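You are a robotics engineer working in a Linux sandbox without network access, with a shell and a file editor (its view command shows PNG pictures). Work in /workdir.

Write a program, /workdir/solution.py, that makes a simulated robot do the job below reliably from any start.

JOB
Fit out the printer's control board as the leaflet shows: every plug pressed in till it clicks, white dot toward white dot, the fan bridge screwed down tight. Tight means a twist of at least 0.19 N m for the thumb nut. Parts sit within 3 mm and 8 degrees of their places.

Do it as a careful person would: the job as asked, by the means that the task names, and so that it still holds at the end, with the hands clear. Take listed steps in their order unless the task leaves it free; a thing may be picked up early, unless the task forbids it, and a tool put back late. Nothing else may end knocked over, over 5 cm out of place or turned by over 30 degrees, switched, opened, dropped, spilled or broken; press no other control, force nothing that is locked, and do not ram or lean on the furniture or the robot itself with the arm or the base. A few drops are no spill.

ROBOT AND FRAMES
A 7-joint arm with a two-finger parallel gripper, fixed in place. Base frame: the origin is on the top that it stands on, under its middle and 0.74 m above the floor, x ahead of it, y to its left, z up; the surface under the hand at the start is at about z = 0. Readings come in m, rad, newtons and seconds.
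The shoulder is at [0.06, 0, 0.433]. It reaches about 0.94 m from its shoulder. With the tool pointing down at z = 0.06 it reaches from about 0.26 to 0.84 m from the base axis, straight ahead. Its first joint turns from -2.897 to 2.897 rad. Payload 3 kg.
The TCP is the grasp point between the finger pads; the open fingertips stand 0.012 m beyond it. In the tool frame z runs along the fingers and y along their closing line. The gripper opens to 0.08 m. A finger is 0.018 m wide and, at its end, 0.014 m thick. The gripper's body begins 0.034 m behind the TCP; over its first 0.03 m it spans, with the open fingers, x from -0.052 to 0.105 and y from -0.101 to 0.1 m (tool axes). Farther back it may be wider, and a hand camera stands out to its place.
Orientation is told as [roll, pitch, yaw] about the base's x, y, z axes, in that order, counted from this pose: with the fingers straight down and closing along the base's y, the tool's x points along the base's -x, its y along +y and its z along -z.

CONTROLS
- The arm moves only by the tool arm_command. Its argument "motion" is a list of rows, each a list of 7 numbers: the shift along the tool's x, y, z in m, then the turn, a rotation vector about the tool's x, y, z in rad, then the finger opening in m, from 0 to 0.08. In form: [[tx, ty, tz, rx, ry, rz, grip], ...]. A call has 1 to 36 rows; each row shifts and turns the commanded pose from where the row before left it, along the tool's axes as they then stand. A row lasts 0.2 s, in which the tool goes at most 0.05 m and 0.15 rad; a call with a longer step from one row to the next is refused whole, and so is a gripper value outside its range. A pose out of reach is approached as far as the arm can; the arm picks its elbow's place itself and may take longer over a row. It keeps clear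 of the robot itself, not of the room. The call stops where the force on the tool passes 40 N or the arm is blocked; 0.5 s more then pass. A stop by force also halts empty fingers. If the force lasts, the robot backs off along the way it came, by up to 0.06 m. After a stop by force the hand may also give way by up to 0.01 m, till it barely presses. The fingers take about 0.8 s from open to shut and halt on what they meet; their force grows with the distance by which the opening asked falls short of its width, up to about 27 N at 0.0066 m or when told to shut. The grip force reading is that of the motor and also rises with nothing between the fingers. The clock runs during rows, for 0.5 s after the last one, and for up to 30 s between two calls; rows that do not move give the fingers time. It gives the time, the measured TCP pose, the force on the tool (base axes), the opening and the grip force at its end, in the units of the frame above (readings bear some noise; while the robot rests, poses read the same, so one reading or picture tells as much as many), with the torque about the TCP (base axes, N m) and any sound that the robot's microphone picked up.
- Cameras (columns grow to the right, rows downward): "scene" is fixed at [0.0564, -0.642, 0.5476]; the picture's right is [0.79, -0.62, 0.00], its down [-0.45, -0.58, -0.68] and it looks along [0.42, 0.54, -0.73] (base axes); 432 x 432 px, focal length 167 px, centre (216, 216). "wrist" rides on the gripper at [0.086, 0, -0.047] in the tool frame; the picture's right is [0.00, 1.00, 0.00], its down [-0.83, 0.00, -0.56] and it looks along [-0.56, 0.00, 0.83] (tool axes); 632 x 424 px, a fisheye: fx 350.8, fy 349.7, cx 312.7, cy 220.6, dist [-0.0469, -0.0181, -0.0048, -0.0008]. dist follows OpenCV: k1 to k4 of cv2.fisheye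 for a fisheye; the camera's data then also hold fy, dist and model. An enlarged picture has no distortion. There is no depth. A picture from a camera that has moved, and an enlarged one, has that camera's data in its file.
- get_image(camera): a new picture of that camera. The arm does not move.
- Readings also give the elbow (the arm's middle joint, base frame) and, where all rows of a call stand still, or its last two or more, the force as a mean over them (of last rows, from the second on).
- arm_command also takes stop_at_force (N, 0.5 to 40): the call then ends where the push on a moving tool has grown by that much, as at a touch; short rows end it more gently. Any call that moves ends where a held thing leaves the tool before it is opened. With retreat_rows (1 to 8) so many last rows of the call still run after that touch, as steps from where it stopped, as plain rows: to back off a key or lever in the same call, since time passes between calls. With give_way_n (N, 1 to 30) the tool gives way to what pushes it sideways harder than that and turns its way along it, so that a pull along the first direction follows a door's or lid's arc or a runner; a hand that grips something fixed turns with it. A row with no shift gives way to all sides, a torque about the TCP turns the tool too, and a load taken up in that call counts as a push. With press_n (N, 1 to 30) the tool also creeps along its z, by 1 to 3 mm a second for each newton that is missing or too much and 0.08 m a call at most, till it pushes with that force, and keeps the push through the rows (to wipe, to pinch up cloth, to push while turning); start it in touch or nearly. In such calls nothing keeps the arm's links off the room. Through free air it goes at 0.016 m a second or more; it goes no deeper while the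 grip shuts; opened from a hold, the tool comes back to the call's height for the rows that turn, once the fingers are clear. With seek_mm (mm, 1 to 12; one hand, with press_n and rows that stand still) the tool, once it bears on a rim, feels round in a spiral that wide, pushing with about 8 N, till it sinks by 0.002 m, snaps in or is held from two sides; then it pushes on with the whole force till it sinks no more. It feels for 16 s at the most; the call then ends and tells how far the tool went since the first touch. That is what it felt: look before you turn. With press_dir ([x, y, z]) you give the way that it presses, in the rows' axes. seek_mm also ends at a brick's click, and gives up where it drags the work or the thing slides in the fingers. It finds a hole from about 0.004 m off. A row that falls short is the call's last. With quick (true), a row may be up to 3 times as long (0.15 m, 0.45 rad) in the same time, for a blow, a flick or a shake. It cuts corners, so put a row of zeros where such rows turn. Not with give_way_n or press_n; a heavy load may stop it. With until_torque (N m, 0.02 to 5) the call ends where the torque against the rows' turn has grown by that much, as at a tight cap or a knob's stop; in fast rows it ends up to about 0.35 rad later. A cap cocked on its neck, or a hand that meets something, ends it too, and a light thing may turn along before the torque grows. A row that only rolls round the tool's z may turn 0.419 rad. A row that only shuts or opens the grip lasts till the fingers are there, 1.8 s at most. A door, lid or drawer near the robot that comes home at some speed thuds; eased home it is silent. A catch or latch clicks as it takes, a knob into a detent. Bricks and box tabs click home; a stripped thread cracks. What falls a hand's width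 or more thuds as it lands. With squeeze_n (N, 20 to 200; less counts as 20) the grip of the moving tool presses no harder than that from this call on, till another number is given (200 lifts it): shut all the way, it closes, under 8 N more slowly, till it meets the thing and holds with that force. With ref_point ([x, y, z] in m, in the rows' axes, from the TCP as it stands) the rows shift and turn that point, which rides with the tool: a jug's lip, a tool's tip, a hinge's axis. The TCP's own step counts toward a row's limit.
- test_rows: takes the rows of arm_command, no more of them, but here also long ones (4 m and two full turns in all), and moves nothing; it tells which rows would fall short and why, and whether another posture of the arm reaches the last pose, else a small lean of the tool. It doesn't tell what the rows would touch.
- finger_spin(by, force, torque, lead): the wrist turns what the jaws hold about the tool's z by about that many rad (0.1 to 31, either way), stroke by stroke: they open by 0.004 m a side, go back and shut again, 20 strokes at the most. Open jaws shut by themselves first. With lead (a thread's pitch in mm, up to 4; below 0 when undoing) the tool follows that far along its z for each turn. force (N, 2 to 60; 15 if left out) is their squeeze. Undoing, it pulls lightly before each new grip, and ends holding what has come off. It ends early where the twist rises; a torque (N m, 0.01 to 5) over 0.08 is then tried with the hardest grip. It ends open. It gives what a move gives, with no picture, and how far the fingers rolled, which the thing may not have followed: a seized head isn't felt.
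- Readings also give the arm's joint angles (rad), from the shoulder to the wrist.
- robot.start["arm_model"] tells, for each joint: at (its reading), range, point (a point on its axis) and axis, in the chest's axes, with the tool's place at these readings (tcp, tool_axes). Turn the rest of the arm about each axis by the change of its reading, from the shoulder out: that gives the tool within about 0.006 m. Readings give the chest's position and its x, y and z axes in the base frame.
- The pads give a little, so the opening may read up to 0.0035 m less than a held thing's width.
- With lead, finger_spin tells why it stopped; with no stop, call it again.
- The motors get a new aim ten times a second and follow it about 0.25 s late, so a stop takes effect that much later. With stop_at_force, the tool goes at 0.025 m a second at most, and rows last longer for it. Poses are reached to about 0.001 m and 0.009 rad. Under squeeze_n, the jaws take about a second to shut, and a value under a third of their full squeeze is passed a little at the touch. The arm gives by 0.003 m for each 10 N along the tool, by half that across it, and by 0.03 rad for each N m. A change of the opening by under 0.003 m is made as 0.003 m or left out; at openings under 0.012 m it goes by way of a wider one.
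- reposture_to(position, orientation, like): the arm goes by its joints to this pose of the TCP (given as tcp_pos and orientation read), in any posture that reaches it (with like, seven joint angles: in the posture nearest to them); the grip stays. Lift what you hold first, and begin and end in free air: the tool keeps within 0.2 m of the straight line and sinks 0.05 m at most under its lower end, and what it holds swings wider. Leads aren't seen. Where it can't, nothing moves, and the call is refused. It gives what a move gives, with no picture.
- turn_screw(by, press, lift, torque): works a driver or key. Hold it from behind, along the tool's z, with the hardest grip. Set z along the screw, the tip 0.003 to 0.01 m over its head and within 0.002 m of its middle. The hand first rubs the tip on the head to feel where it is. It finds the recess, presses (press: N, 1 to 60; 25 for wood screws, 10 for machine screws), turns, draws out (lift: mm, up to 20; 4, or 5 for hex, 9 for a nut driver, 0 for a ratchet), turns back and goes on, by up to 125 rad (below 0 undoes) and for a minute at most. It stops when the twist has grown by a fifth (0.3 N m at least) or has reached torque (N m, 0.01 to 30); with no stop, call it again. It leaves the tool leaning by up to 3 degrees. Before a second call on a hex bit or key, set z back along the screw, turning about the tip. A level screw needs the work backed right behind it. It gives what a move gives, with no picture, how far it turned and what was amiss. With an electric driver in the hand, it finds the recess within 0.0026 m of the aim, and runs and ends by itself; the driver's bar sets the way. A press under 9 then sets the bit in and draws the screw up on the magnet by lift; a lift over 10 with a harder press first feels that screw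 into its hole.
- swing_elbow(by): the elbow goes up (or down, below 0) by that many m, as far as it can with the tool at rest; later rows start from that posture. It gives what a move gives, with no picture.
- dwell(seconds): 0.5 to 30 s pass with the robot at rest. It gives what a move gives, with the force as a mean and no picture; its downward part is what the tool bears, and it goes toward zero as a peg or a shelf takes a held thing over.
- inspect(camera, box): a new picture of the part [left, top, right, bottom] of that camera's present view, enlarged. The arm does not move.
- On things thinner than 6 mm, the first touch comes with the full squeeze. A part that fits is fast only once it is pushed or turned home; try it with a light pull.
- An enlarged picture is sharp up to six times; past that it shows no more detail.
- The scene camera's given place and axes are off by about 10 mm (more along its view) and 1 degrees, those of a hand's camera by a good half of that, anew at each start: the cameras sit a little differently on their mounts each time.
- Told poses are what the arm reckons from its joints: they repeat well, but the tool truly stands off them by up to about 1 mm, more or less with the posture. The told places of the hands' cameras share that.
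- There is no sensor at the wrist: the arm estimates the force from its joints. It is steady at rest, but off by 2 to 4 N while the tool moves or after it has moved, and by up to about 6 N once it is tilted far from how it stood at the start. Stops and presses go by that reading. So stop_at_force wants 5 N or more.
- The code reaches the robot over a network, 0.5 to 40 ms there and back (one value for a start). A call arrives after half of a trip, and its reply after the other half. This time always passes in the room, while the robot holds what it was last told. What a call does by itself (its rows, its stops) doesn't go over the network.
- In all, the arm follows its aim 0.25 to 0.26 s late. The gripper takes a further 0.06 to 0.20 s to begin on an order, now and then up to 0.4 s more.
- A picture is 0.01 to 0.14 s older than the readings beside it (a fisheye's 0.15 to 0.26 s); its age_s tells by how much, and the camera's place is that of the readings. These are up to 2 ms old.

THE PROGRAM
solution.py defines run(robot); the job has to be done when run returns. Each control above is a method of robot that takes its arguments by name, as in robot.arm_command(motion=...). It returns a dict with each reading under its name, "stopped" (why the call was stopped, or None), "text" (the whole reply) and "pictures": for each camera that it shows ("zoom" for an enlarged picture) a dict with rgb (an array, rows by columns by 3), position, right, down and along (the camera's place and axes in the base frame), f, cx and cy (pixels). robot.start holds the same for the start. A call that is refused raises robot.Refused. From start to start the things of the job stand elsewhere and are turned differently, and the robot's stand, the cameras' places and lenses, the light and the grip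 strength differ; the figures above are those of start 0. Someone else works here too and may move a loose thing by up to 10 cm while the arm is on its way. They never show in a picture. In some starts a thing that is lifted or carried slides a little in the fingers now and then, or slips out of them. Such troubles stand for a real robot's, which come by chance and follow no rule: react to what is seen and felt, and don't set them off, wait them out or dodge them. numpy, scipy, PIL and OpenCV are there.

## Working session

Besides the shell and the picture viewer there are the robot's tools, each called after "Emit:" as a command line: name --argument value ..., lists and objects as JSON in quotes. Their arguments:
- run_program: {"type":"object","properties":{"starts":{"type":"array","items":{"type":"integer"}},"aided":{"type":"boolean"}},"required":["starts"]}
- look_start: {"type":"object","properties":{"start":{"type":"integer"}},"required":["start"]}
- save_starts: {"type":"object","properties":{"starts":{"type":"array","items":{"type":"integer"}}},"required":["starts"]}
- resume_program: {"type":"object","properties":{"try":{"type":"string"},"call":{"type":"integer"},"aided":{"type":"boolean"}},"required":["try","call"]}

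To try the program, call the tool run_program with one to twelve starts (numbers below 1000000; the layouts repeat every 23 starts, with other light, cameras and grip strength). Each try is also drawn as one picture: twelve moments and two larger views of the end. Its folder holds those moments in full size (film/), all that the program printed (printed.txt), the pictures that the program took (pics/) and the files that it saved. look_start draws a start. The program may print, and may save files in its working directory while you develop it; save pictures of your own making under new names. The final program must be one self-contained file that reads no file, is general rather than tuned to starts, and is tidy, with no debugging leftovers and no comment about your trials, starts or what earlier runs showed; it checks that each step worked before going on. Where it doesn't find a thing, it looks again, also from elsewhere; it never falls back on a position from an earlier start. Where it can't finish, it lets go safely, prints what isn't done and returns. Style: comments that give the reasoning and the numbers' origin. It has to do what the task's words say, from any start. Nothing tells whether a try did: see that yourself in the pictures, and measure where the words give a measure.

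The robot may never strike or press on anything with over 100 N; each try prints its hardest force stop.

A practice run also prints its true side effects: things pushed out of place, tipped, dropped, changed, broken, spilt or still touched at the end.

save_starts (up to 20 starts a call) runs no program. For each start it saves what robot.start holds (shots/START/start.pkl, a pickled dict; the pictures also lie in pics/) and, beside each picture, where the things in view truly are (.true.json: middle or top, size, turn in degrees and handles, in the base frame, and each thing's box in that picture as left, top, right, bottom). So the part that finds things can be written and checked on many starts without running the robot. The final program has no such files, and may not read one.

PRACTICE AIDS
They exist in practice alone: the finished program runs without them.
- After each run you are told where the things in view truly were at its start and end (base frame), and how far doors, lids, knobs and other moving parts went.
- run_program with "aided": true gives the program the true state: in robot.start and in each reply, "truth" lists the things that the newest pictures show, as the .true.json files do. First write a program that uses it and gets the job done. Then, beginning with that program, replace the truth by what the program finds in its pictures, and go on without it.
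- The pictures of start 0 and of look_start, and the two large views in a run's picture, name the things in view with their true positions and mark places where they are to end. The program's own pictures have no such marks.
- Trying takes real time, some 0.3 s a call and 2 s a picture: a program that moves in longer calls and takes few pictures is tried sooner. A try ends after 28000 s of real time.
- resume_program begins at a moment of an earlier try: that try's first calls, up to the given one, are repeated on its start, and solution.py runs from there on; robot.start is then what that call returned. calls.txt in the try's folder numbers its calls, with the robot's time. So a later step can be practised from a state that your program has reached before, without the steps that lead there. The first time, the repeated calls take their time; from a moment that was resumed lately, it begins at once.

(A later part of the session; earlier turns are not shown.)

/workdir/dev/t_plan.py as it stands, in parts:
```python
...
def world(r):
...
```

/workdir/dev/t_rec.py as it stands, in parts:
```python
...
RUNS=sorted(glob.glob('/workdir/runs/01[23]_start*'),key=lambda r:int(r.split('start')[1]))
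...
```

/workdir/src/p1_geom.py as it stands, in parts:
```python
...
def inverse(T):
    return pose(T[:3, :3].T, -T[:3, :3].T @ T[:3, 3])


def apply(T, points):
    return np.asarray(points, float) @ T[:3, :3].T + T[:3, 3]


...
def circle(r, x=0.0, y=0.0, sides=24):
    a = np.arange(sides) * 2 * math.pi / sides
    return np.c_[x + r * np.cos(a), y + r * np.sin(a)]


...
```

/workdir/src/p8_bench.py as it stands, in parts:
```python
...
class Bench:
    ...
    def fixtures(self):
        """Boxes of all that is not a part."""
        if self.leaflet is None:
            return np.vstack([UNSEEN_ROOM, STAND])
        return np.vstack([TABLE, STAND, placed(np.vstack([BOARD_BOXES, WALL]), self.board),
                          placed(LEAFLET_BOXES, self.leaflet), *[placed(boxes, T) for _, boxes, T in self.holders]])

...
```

```bash
cd /workdir; cat src/p9_plan.py src/pa_job.py; cat dev/lib.py dev/sol_dev.py dev/t_plan.py dev/ed.py
```

```text
# ----------------------------------------------------------------------------------------------
# Choosing how to take a part and where to put it.
#
# Most plugs lie on their side. Near the table the hand can lean by some 47 degrees one way and
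# 37 the other, which is nearly a quarter turn: enough to stand a plug on the table, from where it
# is taken again from above. A fuse can't stand, so it goes straight into its socket, leaning.
# A part that lies awkwardly is first laid down in the open.
# ----------------------------------------------------------------------------------------------

CLOSINGS = (about(Z, 90) @ FINGERS_DOWN, FINGERS_DOWN, about(X, 90) @ FINGERS_DOWN)     # along the part's x, y, z
FLIPS = (np.eye(3), about(Z, 180))
FIT, STAND_UP, LAY = "fit", "stand", "lay"
CLEAR = 1.0         # the least planned gap: about the accuracy of the arm


@functools.cache
def profile(kind, axis):
    """The part as seen along a closing axis: points 0.8 mm apart, and where its two sides lie at each."""
    steps, R = np.arange(-26, 26.1, 0.8), CLOSINGS[axis]
    points = np.array([(u, 0, w) for u in steps for w in steps]) @ R.T + kind.shape.middle
    enter, leave = kind.shape.crossings(points, np.tile(R[:, 1], (len(points), 1)))
    hit = leave > enter
    keep = hit.any(1)
    return points[keep], np.where(hit, enter, np.inf).min(1)[keep], np.where(hit, leave, -np.inf).max(1)[keep]


@functools.cache
def grips(kind, axis, tilt):
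    """Where fingers from this direction hold a part: the TCP in its frame, the width, the pads' area in touch."""
    points, near, far = profile(kind, axis)
    R = CLOSINGS[axis] @ about(Y, tilt)
    x, _, z = ((points - kind.shape.middle) @ R).T.astype(np.float32)
    places = np.array([(u, 0, z.min() - TIP + depth) for u in np.arange(-15, 15.1, 1.5) for depth in range(2, 22)], np.float32)
    ahead = z - places[:, 2:]
    inside = np.minimum(FINGER_HALF - abs(x - places[:, :1]), TIP - ahead)
    # The jaws stop on the widest thing that they might meet, and hold where both of them touch.
    low = np.where(inside > -1.2, near, np.inf).min(1, keepdims=True)
    high = np.where(inside > -1.2, far, -np.inf).max(1, keepdims=True)
    area = 0.64 * ((inside > 0.5) & (ahead > -4.7) & (near < low + 0.25) & (far > high - 0.25)).sum(1)
    good = area > 6
    places, low, high = places[good], low[good], high[good]
    return kind.shape.middle + (places + (low + high) / 2 * Y) @ R.T, (high - low)[:, 0].astype(float), area[good]


def leaning(kind, up, fingers_along, lean):
    """The part on the level z = 0 with its side `up` on top, tipped by `lean` degrees to right the hand."""
    R = swing(up, Z)
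    R = about(unit(np.cross(R @ fingers_along, -Z)), lean) @ R
    return pose(R, -(kind.shape.corners @ R[2]).min() * Z)


class Move:
    """A way to take a part (`grasp`, the tool in its frame) and to let it go (`rest`, as leaning() gives it)."""

    def __init__(self, purpose, up, taken, grasp, width, lean, cost):
        self.purpose, self.up, self.grasp, self.width, self.lean, self.cost = purpose, up, grasp, width, lean, cost
        self.tool = taken @ grasp
        self.opening = self.posture = self.goal = self.goal_posture = None


class Planner:
    def __init__(self, bench, part, slot):
        self.bench, self.arm, self.part, self.kind, self.slot = bench, bench.arm, part, part.kind, slot
        self.obstacles = bench.obstacles(but=part)

    def poses(self, skews):
        """The part's poses to plan for, each with a cost: as it is, or as the closing jaws will turn it."""
        T, middle = self.part.T, self.part.middle
        if self.kind.round and abs(T[2, 2]) > 0.9:
            return [(T @ pose(about(Z, a)), 0) for a in range(0, 180, 15)]
        return [(pose(about(Z, a), middle) @ shifted(T, -middle), abs(a) / 10) for a in skews]

    def leans(self, R, places, width, up, limit, ground):
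        """For each finger place, the least lean at which the part can be set down with the hand clear."""
        needed = np.full(len(places), np.inf)
        for lean in range(limit, -1, -1):
            rest = leaning(self.kind, up, R[:, 2], lean)
            height, tool_up = apply(rest, places)[:, 2], rest[2, :3] @ R
            needed[(height + lowest(HAND, tool_up) > ground + 2 * CLEAR)
                   & (height + lowest(fingers(width), tool_up) > CLEAR)] = lean
        return needed

    def purposes(self, R):
        """What a grasp from this direction may serve for: (purpose, side on top, most lean, cost)."""
        kind, slant = self.kind, angle_between(R[:, 2], -Z)
        if slant < 7 or (slant < 55 and not kind.lean):
            yield FIT, Z, 0 if slant < 7 else 14, 0.25 * min(slant, 6) + 0.02 * slant
        if kind.lean and slant < 75:
            yield STAND_UP, Z, kind.lean, 5 + 0.01 * slant + 4 * self.part.moves * (self.part.T[2, 2] > 0.9)
        for up in (X, -X):
            if angle_between(R[:, 2], -up) < 65 and self.part.T[2, 2] < 0.9:
                yield LAY, up, 14, 10 + 0.02 * angle_between(R[:, 2], -up) + 4 * self.part.moves

    def candidates(self, skews):
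        """Lists of moves, one for each direction and purpose, that keep the hand above the ground."""
        kind = self.kind
        for (T, penalty), axis, tilt, flip in itertools.product(
                self.poses(skews), (1,) if kind.round or kind is BRIDGE else range(3), range(0, 360, 3), FLIPS):
            R = CLOSINGS[axis] @ about(Y, tilt) @ flip
            tool_up = T[2, :3] @ R
            if tool_up[2] > -0.45 or abs(tool_up[1]) > 0.5:
                continue
            places, widths, areas = grips(kind, axis, tilt)
            if not len(places):
                continue
            tcps, width = apply(T, places), widths.max()
            tips = tcps[:, None] + stack((outline(2 * FINGER_HALF, width + 30), TIP)) @ (T[:3, :3] @ R).T
            free = ((tips[..., 2] - self.bench.floor_at(tips)).min(1) > CLEAR) & (tcps[:, 2] + lowest(HAND, tool_up) > CLEAR)
            if not free.any():
                continue
            places, widths = places[free], widths[free]
            # A firm hold is wanted, about the middle of the pads and no deeper than it need be.
            aside, _, ahead = ((kind.shape.middle - places) @ R).T
            costs = penalty + 60 / areas[free] + 0.02 * abs(aside) - 0.02 * ahead
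            for purpose, up, limit, cost in self.purposes(R):
                leans = self.leans(R, places, width, up, limit, -self.slot[2, 3] if purpose is FIT else 0)
                total = costs + cost + 3 * (leans / (limit + 1)) ** 2
                if np.isfinite(total).any():
                    yield total, (purpose, up, T, R, places, widths, leans)

    def can_take(self, move):
        """Find an opening with which the fingers get down round the part."""
        own = self.part.boxes
        if gap(placed(HAND, move.tool), np.vstack([self.obstacles, own]), CLEAR) < CLEAR:
            return False
        for margin, cost in ((8, 0), (5, 0.3), (3, 1)):
            move.opening = min(move.width + 2 * margin, 80)
            if gap(placed(fingers(move.opening, move.width), move.tool), self.obstacles, CLEAR) >= CLEAR:
                way = np.vstack([placed(fingers(move.opening), shifted(move.tool, h * Z)) for h in (0, 7, 15, 25)])
                if gap(way, np.vstack([self.obstacles, own]), CLEAR) > 0.5 * CLEAR:
                    move.cost += cost
                    return True
        return False

    def room_at(self, move, goal):
        """The hand's gap to everything when the part is at `goal` and the fingers open to let go."""
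        return gap(placed(np.vstack([HAND, fingers(move.width + 6, move.width)]), goal @ move.grasp), self.obstacles, 3)

    def can_fit(self, move):
        """Find the turn and the least lean with which the hand gets the part to its place."""
        options = []
        for a in self.kind.turns[::3 if self.kind.round else 1]:
            for lean in range(move.lean, 15 if move.grasp[2, 2] > -0.99 else 1, 2):
                goal = self.slot @ pose(about(Z, a)) @ leaning(self.kind, Z, move.grasp[:3, 2], lean)
                room = self.room_at(move, goal)
                if room >= CLEAR:
                    posture, cost = self.arm.best_posture(goal @ move.grasp, self.obstacles, move.posture, 0.1)
                    options.append((cost + 0.4 * (3 - room) + 3 * (lean ** 2 - move.lean ** 2) / 225, lean, goal, posture))
                    break
        if options:
            cost, move.lean, move.goal, move.goal_posture = min(options, key=lambda option: option[0])
            move.cost += cost
        return move.goal_posture is not None

    def can_set_down(self, move):
        """Find a bare spot near by, and a turn, for setting the part on the table."""
        rest, best = leaning(self.kind, move.up, move.grasp[:3, 2], move.lean), math.inf
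        grasps = [move.grasp]
        if move.purpose is LAY:     # it is to be taken next with the hand leaning far over its top end
            grasps.append(pose(about(Z, heading(move.up)) @ about(Y, 42) @ FINGERS_DOWN @ FLIPS[1],
                               12 * move.up + self.kind.height * Z))
        hand = np.vstack([placed(np.vstack([HAND, fingers(move.width + 16)]), grasp) for grasp in grasps])
        spots = self.bench.bare_spots(self.part)
        for spot in spots[np.argsort(norm(spots - self.part.middle, axis=1) + norm(spots - self.slot[:3, 3], axis=1))]:
            for a in range(0, 360, 20):
                goal = pose(about(Z, a), spot) @ rest
                if gap(placed(hand, goal), self.obstacles[len(TABLE):], 12) < 12:
                    continue
                posture, cost = self.arm.best_posture(goal @ move.grasp, self.obstacles, move.posture, 0.15)
                if cost < best and move.purpose is LAY:
                    cost += self.arm.best_posture(goal @ grasps[1], self.obstacles, posture, 0.15)[1]
                if cost < best:
                    best, move.goal, move.goal_posture = cost, goal, posture
            if best < 0.8:
                break
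            best -= 0.02        # each farther spot has to be better by that much
        return move.goal is not None

    def first_workable(self, costs, purpose, up, T, R, places, widths, leans):
        """The cheapest of these finger places that the arm reaches and that collides with nothing."""
        strays = abs(norm((apply(T, places) - SHOULDER)[:, :2], axis=1) - 500)      # from the middle of the reach
        for _ in range(10):
            i = costs.argmin()
            if costs[i] == math.inf:
                break
            move = Move(purpose, up, T, pose(R, places[i]), widths[i], int(leans[i]), costs[i])
            costs[norm(places - places[i], axis=1) < 2] = math.inf
            if self.can_take(move):
                move.posture, effort = self.arm.best_posture(move.tool, self.obstacles, pull=0.15)
                move.cost += effort
                if move.posture is None:
                    costs[strays > strays[i] - 3] = math.inf
                elif purpose is not FIT or self.can_fit(move):
                    return move
        return None

    def moves(self):
        """Workable moves, the best first. Grasps askew to the part's faces come last."""
        for skews in ((0,), (-12, 12, -24, 24)):
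            found = []
            for costs, details in sorted(self.candidates(skews), key=lambda item: item[0].min()) + [(None, None)]:
                found.sort(key=lambda move: move.cost)
                while found and (costs is None or found[0].cost < costs.min() + 0.5):
                    move = found.pop(0)
                    if move.purpose is FIT or self.can_set_down(move):
                        yield move
                move = costs is not None and self.first_workable(costs, *details)
                found += [move] if move else []
# ----------------------------------------------------------------------------------------------
# The job
# ----------------------------------------------------------------------------------------------

TOUCH = 7.0         # N; the force reading is off by up to 4 N in motion


class Job:
    def __init__(self, robot):
        self.arm = Arm(robot)
        self.bench = Bench(self.arm)
        self.in_hand = None         # the held part's pose in the tool frame

    def go_above(self, tool, posture, height):
        """Bring the hand to that height over a pose, in a posture from which it can go down to it."""
        goal = shifted(tool, height * Z)
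        options = postures(goal)
        if not len(options):
            raise Mishap("out of reach")
        self.arm.travel(goal, options[norm(options - posture, axis=1).argmin()])

    def approach(self, part, slot):
        """Bring the open hand over the part, and settle on a move from a close-up of it."""
        arm = self.arm
        for looks in range(4):
            for move in itertools.islice(Planner(self.bench, part, slot).moves(), 6):
                top = apply(part.T, part.kind.shape.corners)[:, 2].max()
                height = top + 12 - lowest(placed(fingers(move.opening), move.tool), Z)
                distance, angle = apart(arm.pose, shifted(move.tool, height * Z))
                DEBUG("plan", kind=part.kind, purpose=move.purpose, cost=move.cost, lean=move.lean, width=move.width, opening=move.opening, tcp=move.grasp[:3, 3], up=move.tool[2, :3], d=[distance, angle])
                if looks and distance < 25 and angle < 20:
                    arm.grip = move.opening
                    arm.line(shifted(move.tool, (height - 5) * Z))
                    return move
                try:
                    self.go_above(move.tool, move.posture, height)
                    break
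                except NoWay:
                    continue
            else:
                raise Mishap(f"no way to take the {part.kind.name}")
            arm.set_grip(max(move.opening, 46))
            if not self.bench.refit(part):
                raise Mishap(f"the {part.kind.name} isn't where it was")
        raise Mishap("no settled plan")

    def take(self, part, move):
        arm = self.arm
        above = arm.aim
        stopped = arm.line(move.tool, 3, stop_at_force=TOUCH)
        DEBUG("down", stopped=stopped, off=step_between(move.tool, arm.pose)[:3], force=arm.force)
        if arm.pose[2, 3] > move.tool[2, 3] + 2.5:
            arm.line(above)
            raise Mishap("the hand met something on its way down")
        arm.set_grip(0)
        self.in_hand = inverse(arm.pose) @ move.tool @ inverse(move.grasp)
        self.in_hand[1, 3] = inverse(move.grasp)[1, 3]      # the jaws centre it
        arm.load = placed(part.kind.boxes, self.in_hand)
        DEBUG("grip", width=arm.width, want=move.width, force=arm.force, ff=arm.reading["finger_force"])
        arm.line(above, 10)
        if not -4 < arm.width - move.width < 2:
            raise Mishap("the grip missed")

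    def see_held(self, part, also=np.zeros((0, 3))):
        """Measure how the part sits in the fingers, in a picture that also shows the given points."""
        kind, tool = part.kind, self.arm.pose
        guess = tool @ self.in_hand
        view = self.bench.picture(np.vstack([ball(apply(guess, kind.shape.middle), kind.radius + 6), also]))
        rating, T = rated_fit(kind, slide(kind.shape, guess, view, 3), view, COARSE + FINE)
        DEBUG("held", view, kind, T, ratings=[rating], change=step_between(self.in_hand, inverse(tool) @ T) * [1, 1, 1, 57, 57, 57])
        self.in_hand, part.T = inverse(tool) @ T, T
        return view

    def set_down(self, part, move):
        arm, kind = self.arm, part.kind
        self.go_above(move.goal @ move.grasp, move.goal_posture, 15)
        self.see_held(part)
        grasp = inverse(self.in_hand)
        for lean in range(60):
            goal = leaning(kind, move.up, grasp[:3, 2], lean)
            goal = pose(about(Z, heading(arm.pose[:3, 1]) - heading((goal @ grasp)[:3, 1])), move.goal[:3, 3] * [1, 1, 0]) @ goal
            if lowest(placed(np.vstack([HAND, fingers(move.width)]), goal @ grasp), Z) > 0.5:
                break
        stopped = arm.line(shifted(goal @ grasp, 0.3 * Z), 2, stop_at_force=TOUCH)
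        DEBUG("set", lean=lean, stopped=stopped, off=step_between(goal @ grasp, arm.pose)[:3], force=arm.force)
        self.let_go(move.width + 16, 40)
        part.T = pose(swing(goal[:3, :3] @ move.up, Z) @ goal[:3, :3], goal[:3, 3])
        part.T[2, 3] -= apply(part.T, kind.shape.corners)[:, 2].min()
        part.moves += 1

    def let_go(self, opening, rise):
        self.arm.set_grip(min(opening, 80))
        self.arm.load, self.in_hand = np.zeros((0, 16)), None
        self.arm.shift(rise * Z, 15)

    def line_up(self, part, move, height):
        """Hold the part squarely at that height over its place, judged from pictures that show both."""
        arm, bench = self.arm, self.bench
        place = inverse(bench.board) @ move.goal
        self.go_above(move.goal @ move.grasp, move.goal_posture, height + 6)
        for _ in range(3):
            view = self.see_held(part, ball(apply(bench.board, place[:3, 3]), 36))
            view.screens.append((part.kind.shape, part.T))
            board, score = fit(BOARD, slide(BOARD, bench.board, view, 3), [view], FINE, (bench.board, np.diag([1, 1, 1, 1e5, 1e5, 1e5])))
            goal = shifted(board @ place, height * Z)
            view.screens.pop()
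            DEBUG("lineup", view, part.kind, part.T, _board=board, score=score, board=step_between(bench.board @ place, board @ place) * [1, 1, 1, 57, 57, 57], off=step_between(part.T, goal) * [1, 1, 1, 57, 57, 57])
            if norm(step_between(part.T, goal)[:2]) < 0.7 and apart(part.T, goal)[0] < 2 and apart(part.T, goal)[1] < 2:
                break
            arm.line(goal @ inverse(self.in_hand), 5)
        return board @ place @ inverse(self.in_hand)

    def press(self, force, aside=np.zeros(3), rows=10, **options):
        """Press straight down with that force, shifting `aside` meanwhile."""
        arm = self.arm
        R = arm.aim[:3, :3]
        row = [*(aside @ R / rows / 1000), 0, 0, 0, arm.grip / 1000]
        stopped = arm.call("arm_command", motion=[[float(v) for v in row]] * rows, press_n=force, press_dir=(-R[2]).tolist(), **options)
        arm.aim = arm.pose
        return stopped

    def plug_in(self, part, move, depth):
        arm, kind = self.arm, part.kind
        home = self.line_up(part, move, depth + 2.5)
        stopped = arm.line(shifted(home, -1.5 * Z), 1.5, stop_at_force=TOUCH)
        DEBUG("enter", stopped=stopped, off=step_between(home, arm.pose)[:3], force=arm.force, heard=arm.heard)
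        if kind is NUT:
            for _ in range(4):
                stopped = arm.call("finger_spin", by=31, lead=1, torque=0.28)
                DEBUG("spin", stopped=stopped, off=step_between(home, arm.pose)[:3], force=arm.force, text=arm.reading["text"])
                self.bench.picture()
                if stopped:
                    break
            arm.aim = arm.pose
            arm.grip = arm.width
        elif kind in (SPACER, BRIDGE):
            if arm.pose[2, 3] > home[2, 3] + 3:
                stopped = self.press(8, seek_mm=3)
                DEBUG("seek", stopped=stopped, off=step_between(home, arm.pose)[:3], force=arm.force, text=arm.reading["text"])
        else:
            stopped = self.press(28, -12 * move.goal[:3, 2] * [1, 1, 0])
            DEBUG("press", stopped=stopped, off=step_between(home, arm.pose)[:3], force=arm.force, heard=arm.heard)
            self.see_held(part)
        self.let_go(move.width + 8, 25)
        part.T = level(move.goal, move.goal[2, 3])
        part.fitted = True
        self.bench.refit(part)
        DEBUG("seated", off=step_between(level(move.goal, move.goal[2, 3]), part.T) * [1, 1, 1, 57, 57, 57])
        part.T = level(move.goal, move.goal[2, 3])

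    def fit_part(self, kind, x, y, z, depth):
        slot = self.bench.board @ pose(p=(x, y, z))
        part = min((p for p in self.bench.parts if p.kind is kind and not p.fitted), key=lambda p: norm(p.middle - slot[:3, 3]))
        for _ in range(5):
            move = self.approach(part, slot)
            self.take(part, move)
            if move.purpose is FIT:
                return self.plug_in(part, move, depth)
            self.set_down(part, move)
import os
os.environ["OPENBLAS_NUM_THREADS"]="1"
import sys,glob,pickle,os,time,json
sys.path.insert(0,'/workdir/dev')
for _f in sorted(glob.glob('/workdir/src/p*.py')): exec(compile(open(_f).read(),_f,'exec'))
from mont import mont
np.set_printoptions(suppress=True,linewidth=200,precision=2)
def draw(view,shape,T,im=None,up=1,col=None):
    if im is None: im=cv2.resize(view.rgb,None,fx=up,fy=up,interpolation=cv2.INTER_CUBIC)
    idx=shown_edges(shape,T,view)
    if len(idx):
        p,a,o,s=match_edges(shape,T,view,idx,0.12)
        for u,q in zip(view.project(p),s):
            cv2.circle(im,tuple(int(v) for v in ((u+.5)*up-.5)*16),14,col or ((255,255,0) if q>.4 else (255,0,0)),-1,cv2.LINE_AA,4)
    return im
def fit_dims(model,par,groups,free,sigmas,spacing=1.0,fixpose=False,verbose=True):
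    """groups: list of [T,[views]]; fits poses and named dims"""
    from types import SimpleNamespace as NS
    par=dict(par); par0=dict(par)
    for sg in sigmas:
        sh=mk(model(NS(**par)),spacing); dP=[]
        for k in free:
            c=np.vstack([v for _,v in model(NS(**{**par,k:par[k]+.01}))]); d=(c-sh.corners)/.01
            dP.append(d[sh.ends[:,0]]*(1-sh.share)+d[sh.ends[:,1]]*sh.share)
        dP=np.array(dP); n=len(free); N=n+6*len(groups); H=np.eye(N)*.05; H[:n,:n]+=np.eye(n)*1; g=np.zeros(N); S=[]; E=[]
        for gi,(T,vs) in enumerate(groups):
            for v in vs:
                idx=shown_edges(sh,T,v)
                if not len(idx): continue
                p,a,o,s=match_edges(sh,T,v,idx,sg); S.append(s.mean()); E.append(np.sqrt((s*o*o).sum()/s.sum()))
                J=np.c_[np.einsum('kij,ij->ik',dP[:,idx],a@T[:3,:3]),a,np.cross(p-T[:3,3],a)]
                ii=np.r_[0:n,n+6*gi:n+6*gi+6]; H[np.ix_(ii,ii)]+=J.T@(J*s[:,None]); g[ii]+=J.T@(s*o)
        d=np.linalg.solve(H,g)
        for i,k in enumerate(free): par[k]+=d[i]
        for gi,G in enumerate(groups): G[0]=nudged(G[0],d[n+6*gi:n+6*gi+6])
    if verbose:
        print('score',np.round(S,2),'rms',np.mean(E).round(3)); print(', '.join('%s=%.2f'%(k,par[k]) for k in par))
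    return par,mk(model(NS(**par)),spacing)
M0=pose(turn(np.array([2.9,3.2,-6.0])/1000),[1.95,-2.8,4.7])   # mount of start 0
def tri(obs):
    A=np.zeros((3,3)); b=np.zeros(3)
    for v,u in obs:
        d=v.rays(u); P=np.eye(3)-np.outer(d,d); A+=P; b+=P@v.eye
    return np.linalg.solve(A,b)
def load(run): return pickle.load(open(glob.glob(f'/workdir/runs/{run}*/log.pkl')[0],'rb'))
def pic(path,mount=np.eye(4)):
    c=json.load(open(path[:-4]+'.json')); c['rgb']=cv2.imread(path)[:,:,::-1]; return View(c,mount)

def mk(s,spacing=1.0): return Shape([x for x in s if x[0][0]!='_'],spacing,[(x[0][1:],x[1]) for x in s if x[0][0]=='_'])
class Rec:
    """robot proxy that logs every call (pictures as jpg-free arrays) to log.pkl"""
    def __init__(s,robot): s.r=robot; s.start=robot.start; s.Refused=robot.Refused; s.f=open('rec.pkl','wb'); s.n=0; s.put('start',{},robot.start); s.t=0
    def put(s,name,kw,r):
        r=dict(r); r['pictures']={k:{**p,'rgb':cv2.imencode('.jpg',np.ascontiguousarray(p['rgb'][:,:,::-1]),[cv2.IMWRITE_JPEG_QUALITY,96,cv2.IMWRITE_JPEG_SAMPLING_FACTOR,cv2.IMWRITE_JPEG_SAMPLING_FACTOR_444])[1]} for k,p in (r.get('pictures') or {}).items()}
        pickle.dump((name,kw,r),s.f); s.f.flush()
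    def __getattr__(s,name):
        def f(**kw):
            t=time.time()
            try: r=getattr(s.r,name)(**kw)
            except s.Refused as e: print('REFUSED',name,kw,'from',_dbg['arm'].joints.tolist(),e,flush=True); raise
            s.t+=time.time()-t; s.n+=1; s.put(name,kw,r); return r
        return f
def rec(run):
    f=open(glob.glob(f'/workdir/runs/{run}*/rec.pkl')[0],'rb'); L=[]
    while True:
        try: L.append(pickle.load(f))
        except EOFError: return L
def P_(l,k=None):
    p=l[2]['pictures']; p=p[k] if k else list(p.values())[-1]
    return {**p,'rgb':cv2.imdecode(p['rgb'],1)[:,:,::-1]}
_dbg={'n':0,'on':False,'robot':None}
def DEBUG(tag,view=None,kind=None,T=None,**kw):
    n=_dbg['n']=_dbg['n']+1; c=_dbg['robot'].n if _dbg['robot'] else 0
    f=lambda v: np.round(v,2) if not isinstance(v,str) and not (isinstance(v,list) and v and isinstance(v[0],str)) and v is not None else v
    print(f'[{n} c{c}] {tag}',kind.name if kind else '',*(() if T is None else (apply(T,kind.shape.middle).round(1),'up',T[2,:3])),*[f'{k}={f(v)}' for k,v in kw.items() if k[0]!='_' and k not in('point','floor','kinds')],flush=True)
    if _dbg['on'] and view is not None:
        os.makedirs('dbg',exist_ok=True)
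        d=dict(tag=tag,kind=kind and kind.name,T=T,kw=kw,jpg=cv2.imencode('.jpg',np.ascontiguousarray(view.rgb[:,:,::-1]),[1,96,cv2.IMWRITE_JPEG_SAMPLING_FACTOR,cv2.IMWRITE_JPEG_SAMPLING_FACTOR_444])[1],cam=view.T,f=view.f,centre=view.centre,dist=view.dist,gains=view.gains,call=c,reading={k:v for k,v in _dbg['arm'].reading.items() if k not in('pictures','arm_model')})
        pickle.dump(d,open(f'dbg/{n:03d}.pkl','wb'))
def dbg(path):
    d=pickle.load(open(path,'rb')); C=d['cam']
    v=View(dict(rgb=cv2.imdecode(d['jpg'],1)[:,:,::-1],right=C[:3,0],down=C[:3,1],along=C[:3,2],position=C[:3,3]/1000,f=d['f'][0],fy=d['f'][1],cx=d['centre'][0],cy=d['centre'][1],dist=d['dist']),np.eye(4),d['gains'])
    a=Arm.__new__(Arm); a.reading=d['reading']; v.screens=[(finger_shape(round(a.width)),a.pose),(STAND_SHAPE,np.eye(4))]
    d['tool']=a.pose; d['view']=v; d['kind']=KN.get(d['kind']); return d
KN={k.name:k for k in KINDS}
import sys,time,traceback; sys.path.insert(0,'/workdir/dev')
from lib import *
import lib
def run(robot):
    out=sys.stdout; sys.stdout=open('log.txt','w')
    robot=Rec(robot); j=Job(robot); lib._dbg.update(on=True,robot=robot,arm=j.arm)
    try:
        j.bench.survey()
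        j.fit_part(RED,-12,-40,SEAT,4.9)
        for x,y in POSTS: j.fit_part(SPACER,x,y,0,POST_TOP)
        j.fit_part(BRIDGE,0,35,34,POST_TOP-34)
        for x,y in POSTS: j.fit_part(NUT,x,y,38,POST_TOP-38)
    except Exception: traceback.print_exc(file=sys.stdout)
    sys.stdout.flush(); sys.stdout=out
from t_rec import *
R=pickle.load(open('rec_all.pkl','rb'))
def world(r):
    b=bench_of(r); a=Arm.__new__(Arm); a.reading={'joint angles':b.q,'width':.06}; a.grip=60; a.load=np.zeros((0,16)); b.arm=a; a.obstacles=b.obstacles
    b.grid=np.array([SHOULDER * X + about(Z, a) @ X * r for r in range(390, 640, 40) for a in range(-120, 121, 5)]); b.bare=np.zeros(len(b.grid),bool)
    for f in sorted(glob.glob(r+'/dbg/*.pkl')):
        if pickle.load(open(f,'rb'))['tag']=='wide': b.note_bare_table(b.annotated(dbg(f)['view']))
    for f,_,kn,p,res,_ in R:
        if not f.startswith(r+'/'): continue
        kn=max(res,key=lambda n:res[n][0]); k=KN[kn]; T=res[kn][1]
        if k in(RADIO,STICK): continue
        T=b.settled(k,T,pickle.load(open(f,'rb'))['cam'][:3,3],12); P=Part(k,T)
        if k.round: P.T=pose(p=P.middle*[1,1,0]+b.floor_at(P.middle)*Z)
        if all(norm(P.middle-q.middle)>15 for q in b.parts): b.parts.append(P)
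    H=b.holders[1][2]; b.parts+=[Part(RADIO,H@pose(p=(70,35,6))),Part(STICK,H@pose(p=(46,-35,6)))]
    for t in b.truth:
        if t['name']=='fan bridge': b.parts.append(Part(BRIDGE,pose(about(Z,t['yaw']),np.array(t['centre'])*[1000,1000,0])))
    return b
def slot_of(b,k,i):
    S=[(x,y,0) for q,x,y,*_ in SOCKETS if q is k] or {SPACER:[(-96,35,0),(96,35,0)],BRIDGE:[(0,35,34)],NUT:[(-96,35,42),(96,35,42)]}[k]
    return b.board@pose(p=S[min(i,len(S)-1)])
def sim(r):
    b=world(r); out=f"{r.split('start')[1]} n={len(b.parts)} bare={b.bare.sum()}: "; tt=time.time(); det=[]
    for k in KINDS:
        for i,P in enumerate([p for p in b.parts if p.kind is k]):
            out+=' '+k.name[:3]+':'; slot=slot_of(b,k,i)
            for step in range(4):
                t=time.time(); m=next(Planner(b,P,slot).moves(),None); t=time.time()-t
                if m is None: out+=f'NONE(r={norm((P.middle-SHOULDER)[:2]):.0f},p={P.middle.round()},up={P.T[2,:3]})'; break
                out+=f'{m.purpose[0]}{m.lean or ""}'+(f'[{m.cost:.0f}]' if m.cost-{FIT:0,STAND_UP:5,LAY:10}[m.purpose]>(9 if k in(RED,YELLOW) else 4.5) else '')
                det.append(f'{k.name} {m.purpose} cost {m.cost:.1f} lean {m.lean} w {m.width:.1f} open {m.opening:.0f} tcp {m.grasp[:3,3]} slant {angle_between(m.grasp[:3,2],-Z):.0f} up@pick {m.tool[2,:3]} z {m.tool[2,3]:.1f} strain {strain(m.posture):.1f} {strain(m.goal_posture):.1f} t {t:.1f}')
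                if m.purpose is FIT: break
                P.T=pose(swing(m.goal[:3,:3]@m.up,Z)@m.goal[:3,:3],m.goal[:3,3]); P.T[2,3]-=apply(P.T,k.shape.corners)[:,2].min(); P.moves+=1
            P.T=slot; P.fitted=True
    return out+f'  t={time.time()-tt:.0f}',det
if __name__=='__main__':
    if len(sys.argv)>1:
        o,d=sim(RUNS[int(sys.argv[1])]); print(o); print('\n'.join(d))
    else:
        with Pool(2) as P:
            for o,d in P.imap(sim,RUNS): print(o,flush=True)
def ed(name,*pairs):
    import glob
    p=glob.glob(f'/workdir/src/{name}*.py')[0]; s=open(p).read()
    for a,b in zip(pairs[::2],pairs[1::2]):
        if isinstance(a,tuple):
            i=s.index(a[0]); j=s.index(a[1],i) if a[1] else len(s); s=s[:i]+b+s[j:]
        else:
            assert s.count(a)==1,(s.count(a),a); s=s.replace(a,b)
    open(p,'w').write(s)
```

```bash
cd /workdir/dev; timeout 570 python t_plan.py 2>&1 | tee /tmp/plan_all.txt
```

```text
0 n=18 bare=16:  blu:lsf blu:lsf blu:s4f blu:sf gol:l1sf gre:s2f gre:s2f gre:s2f red:lf4 yel:lf4[10] rel:s1f wir:f fir:f spa:f spa:f fan:f thu:f thu:f  t=21
1 n=16 bare=21:  blu:l1sf blu:s1f blu:lsf blu:s6f gol:lsf gre:s2f gre:s2f gre:s3f yel:lf4[9] rel:ls1f wir:f[6] fir:f spa:f fan:f thu:f thu:f  t=21
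2 n=15 bare=10:  blu:l1sf blu:lsf gre:s4f gre:ls2f gre:s3f red:l7f4[9] yel:f10[11] rel:lsf wir:f fir:f spa:f spa:f fan:f thu:f thu:f  t=18
3 n=19 bare=33:  blu:s6f blu:s6f blu:lsf blu:s4f gol:l1sf gol:l1ss[14]s[18] gre:s3f gre:ls2f gre:s3f red:f14[10] yel:lf4[9] rel:s2f wir:f fir:f spa:f spa:f fan:f thu:f thu:f  t=22
4 n=15 bare=9:  blu:s2[10]f blu:lsf gol:NONE(r=181,p=[ 191. -125.   14.],up=[-0.69 -0.72 -0.02]) gre:s1f gre:s1f red:lf4[9] yel:lf4[10] rel:ssf wir:f fir:f spa:f spa:f fan:f thu:f thu:f  t=18
5 n=16 bare=8:  blu:lsf blu:l1sf blu:sf gol:s6f gre:ls2f gre:s1f gre:s3f red:f10[12] yel:lf4[10] wir:f fir:f spa:f spa:f fan:f thu:f thu:f  t=18
6 n=18 bare=34:  blu:l13[20]sf blu:s4f blu:s4f blu:NONE(r=239,p=[239. 158.  14.],up=[-0.29 -0.94 -0.2 ]) gol:lss[14]s[18] gre:s5f gre:s9f gre:s3f red:l4[20]f4 yel:f5[11] rel:s3ss[13]s[17] wir:f fir:f spa:f spa:f fan:f thu:f thu:f  t=23
7 n=17 bare=15:  blu:s4f blu:l5sf blu:s12[10]f blu:lsf gre:sf gre:l[15]s2f gre:s3f red:lf4[9] yel:lf4[10] rel:lsf wir:f[5] fir:f spa:f spa:f fan:f thu:f thu:f  t=23
8 n=17 bare=4:  blu:s6f blu:s9[10]f blu:lsf gol:lsf gre:s3f gre:s2f gre:ls2f red:lf4[10] yel:f4[10] rel:s2f wir:f fir:f spa:f spa:sf fan:f thu:f thu:f  t=23
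9 n=18 bare=10:  blu:lsf blu:lsf blu:s4[10]f blu:lsf gol:s4f gre:s6f gre:s5f gre:ls2f red:lf4[9] yel:f4[12] rel:lsf wir:f fir:f spa:f spa:f fan:f thu:f thu:f  t=21
10 n=18 bare=12:  blu:lsf blu:s5f blu:lsf blu:s4f gol:s5f gre:s5f gre:ls2f gre:s3f red:l[20]f4[10] yel:f7 rel:ls1f wir:f fir:f spa:f spa:f fan:f thu:f thu:f  t=22
11 n=17 bare=8:  blu:sf blu:s4f blu:lsf blu:s4f gol:s6f gre:s5f gre:s3f gre:s5f red:lf4[9] yel:lf4[10] wir:f[7] fir:f spa:f spa:f fan:f thu:f thu:f  t=19
12 n=18 bare=38:  blu:s7[10]f blu:s11[10]f blu:lsf blu:s4f gol:lsf gre:s2f gre:ls2f gre:s5f red:f4[11] yel:lf4[11] rel:s3f wir:f fir:f spa:f spa:f fan:f thu:f thu:f  t=21
13 n=18 bare=9:  blu:NONE(r=654,p=[674. 227.  11.],up=[ 0.97 -0.24 -0.01]) blu:NONE(r=804,p=[832. 223.   8.],up=[ 1.   -0.02 -0.09]) blu:NONE(r=775,p=[776. 297.  12.],up=[ 0.92 -0.39  0.04]) blu:NONE(r=528,p=[441. 365.   9.],up=[ 1.   -0.03 -0.09]) gol:NONE(r=660,p=[541. 453.   8.],up=[ 0.99 -0.02 -0.11]) gre:NONE(r=295,p=[324. 132.   9.],up=[-0.98  0.18 -0.  ]) gre:NONE(r=380,p=[365. 227.   8.],up=[ 1.   -0.01 -0.01]) gre:s1f red:lf4[10] yel:l3f4[10] rel:s4f wir:f fir:f spa:f spa:f fan:f thu:f thu:f  t=41
14 n=18 bare=24:  blu:lsf blu:lsf blu:lsf blu:l1sf gol:s4f gre:s1f gre:l[15]s2f gre:s3f red:lf[9] yel:lf4[10] rel:s3f wir:f fir:f spa:f spa:f fan:f thu:f thu:f  t=25
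15 n=16 bare=9:  blu:s6f blu:lsf blu:l4[15]sf gol:lsf gre:s2f gre:ls2f gre:ls2f red:lf[9] yel:f3[10] rel:s2f wir:f fir:f spa:f spa:f fan:f thu:f  t=18
16 n=18 bare=19:  blu:s4f blu:s7f blu:sf blu:sf gol:s5f gre:l1s2f gre:ls2f gre:s2f red:lf[10] yel:l2f4[10] rel:s1f wir:f fir:f spa:f spa:f fan:f thu:f thu:sf  t=26
17 n=18 bare=26:  blu:s4[11]f blu:s4f blu:s4f blu:s4f gol:ls2f gre:s3f gre:l10[16]s2f gre:s3f red:l[20]f[10] yel:l3f4[10] rel:lsf wir:f fir:f spa:f spa:f fan:f thu:f thu:f  t=22
18 n=16 bare=13:  blu:lsf blu:s6f blu:s4f gol:s4f gre:s[12]f gre:ls2f gre:NONE(r=843,p=[866. 246.  14.],up=[ 1. -0. -0.]) red:lf4[9] yel:l2f4[10] wir:f[7] fir:f spa:f spa:f fan:f thu:f thu:f  t=23
19 n=15 bare=10:  blu:s6f blu:s1f gol:lsf gre:l1s2f gre:s2f gre:s1f red:lf4 yel:f4[11] rel:l1sf wir:f fir:f spa:f fan:f thu:f thu:f  t=18
20 n=16 bare=28:  blu:sf blu:s12[10]f blu:lsf gol:s6f gre:ls2f gre:NONE(r=219,p=[177. 185.   8.],up=[-0.01 -1.   -0.  ]) gre:s4f red:lf[9] yel:lf4[11] rel:s4f wir:f fir:f spa:f fan:f thu:f thu:f  t=17
21 n=18 bare=14:  blu:lsf blu:s4[11]f blu:s6f blu:s4f gol:s12[10]f gre:s2f gre:ls2f gre:ls2f red:NONE(r=470,p=[ 168. -457.    7.],up=[-1.    0.   -0.01]) yel:lf4[10] rel:lsf wir:f[6] fir:f spa:f spa:f fan:f thu:f thu:f  t=21
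22 n=16 bare=4:  blu:NONE(r=311,p=[367. -52.   8.],up=[ 1.   -0.   -0.09]) blu:NONE(r=245,p=[303. -37.  14.],up=[-0.69 -0.71 -0.14]) blu:NONE(r=393,p=[312. 301.   8.],up=[ 1.   0.  -0.1]) gol:NONE(r=344,p=[384. 115.  12.],up=[ 0.99  0.01 -0.11]) gre:NONE(r=818,p=[878.  -1.  10.],up=[-0.96  0.28 -0.07]) gre:NONE(r=721,p=[774. 100.  14.],up=[ 1.   -0.03  0.  ]) gre:NONE(r=695,p=[707. 253.   9.],up=[-0.98 -0.2   0.09]) red:f4[12] yel:NONE(r=539,p=[588. 110.   6.],up=[-0.96  0.17 -0.23]) rel:NONE(r=493,p=[542. 103.  11.],up=[ 0.97 -0.25  0.03]) wir:f fir:f spa:f spa:f fan:f thu:f  t=37
```

```bash
cd /workdir/dev; cat t_rec.py; cat > t_map.py <<'E'
from t_plan import *
def draw_map(b,S=.42,title=''):
    im=np.full((int(1500*S),int(1300*S),3),255,np.uint8)
    B=inverse(b.board)
    px=lambda p:(np.c_[650+apply(B,p)[:,0],550-apply(B,p)[:,1]]*S).astype(np.int32)
    def bx(r,col,th=1):
        c=r[:3]+(np.array(list(itertools.product((-1,1),repeat=3)))*(r[12:15]+r[15]))@r[3:12].reshape(3,3).T
        cv2.polylines(im,[cv2.convexHull(px(c))],True,col,th)
    for r in b.fixtures()[1:]: bx(r,(120,120,120))
    C=dict(blue=(255,0,0),yellow=(0,180,220),green=(0,160,0),red=(0,0,255),orange=(0,120,255),teal=(160,160,0),white=(0,0,0))
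    for P in b.parts:
        for r in P.boxes: bx(r,C[P.kind.main],2)
    for p,k in zip(px(b.grid),b.bare): cv2.circle(im,tuple(map(int,p)),2 if k else 1,(200,0,200) if k else (200,200,200),-1)
    cv2.putText(im,title,(5,20),0,.7,(0,0,0),2)
    return im[:int(1300*S)]
if __name__=='__main__':
    ims=[draw_map(world(RUNS[int(a)]),title=a) for a in sys.argv[1:]]
    while len(ims)%3: ims.append(ims[0]*0)
    cv2.imwrite('/workdir/pics/a.png',np.vstack([np.hstack(ims[i:i+3]) for i in range(0,len(ims),3)]))
E
python t_map.py 4 6 13 20 21 22
```

```text
from lib import *
from multiprocessing import Pool
TN={'blue motor driver':BLUE,'gold motor driver':GOLD,'green terminal plug':GREEN,'red fuse':RED,'yellow fuse':YELLOW,'orange relay':RELAY,'wireless module':RADIO,'teal firmware stick':STICK,'white spacer':SPACER,'thumb nut':NUT,'thumb nut?':NUT,'fan bridge':BRIDGE}
def bench_of(r):
    board,mount,leaflet,holders,truth,joints=pickle.load(open(r+'/b.pkl','rb'))
    b=Bench.__new__(Bench); b.board=board; b.leaflet=leaflet; b.holders=[(*H,T) for H,T in zip((DRIVER_HOLDER,PLUG_HOLDER),holders)]; b.parts=[]; b.truth=truth; b.q=joints
    return b
RUNS=sorted(glob.glob('/workdir/runs/01[23]_start*'),key=lambda r:int(r.split('start')[1]))
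def one(r):
    b=bench_of(r); out=[]
    for f in sorted(glob.glob(r+'/dbg/*.pkl')):
        d=dbg(f)
        if d['tag']!='zoom' or d['kw']['name'] not in TN: continue
        k=TN[d['kw']['name']]; v=b.annotated(d['view']); p=d['kw']['point']; t=time.time()
        res={q.name:recognise(q,v,p,b.floor_at(p)) for q in KINDS if q.main==k.main and q is not BRIDGE}
        out.append((f,d['kw']['name'],k.name,p,res,time.time()-t))
    return out
if __name__=='__main__':
    with Pool(2) as P: R=sum(P.map(one,RUNS,1),[])
    pickle.dump(R,open('rec_all.pkl','wb'))
```

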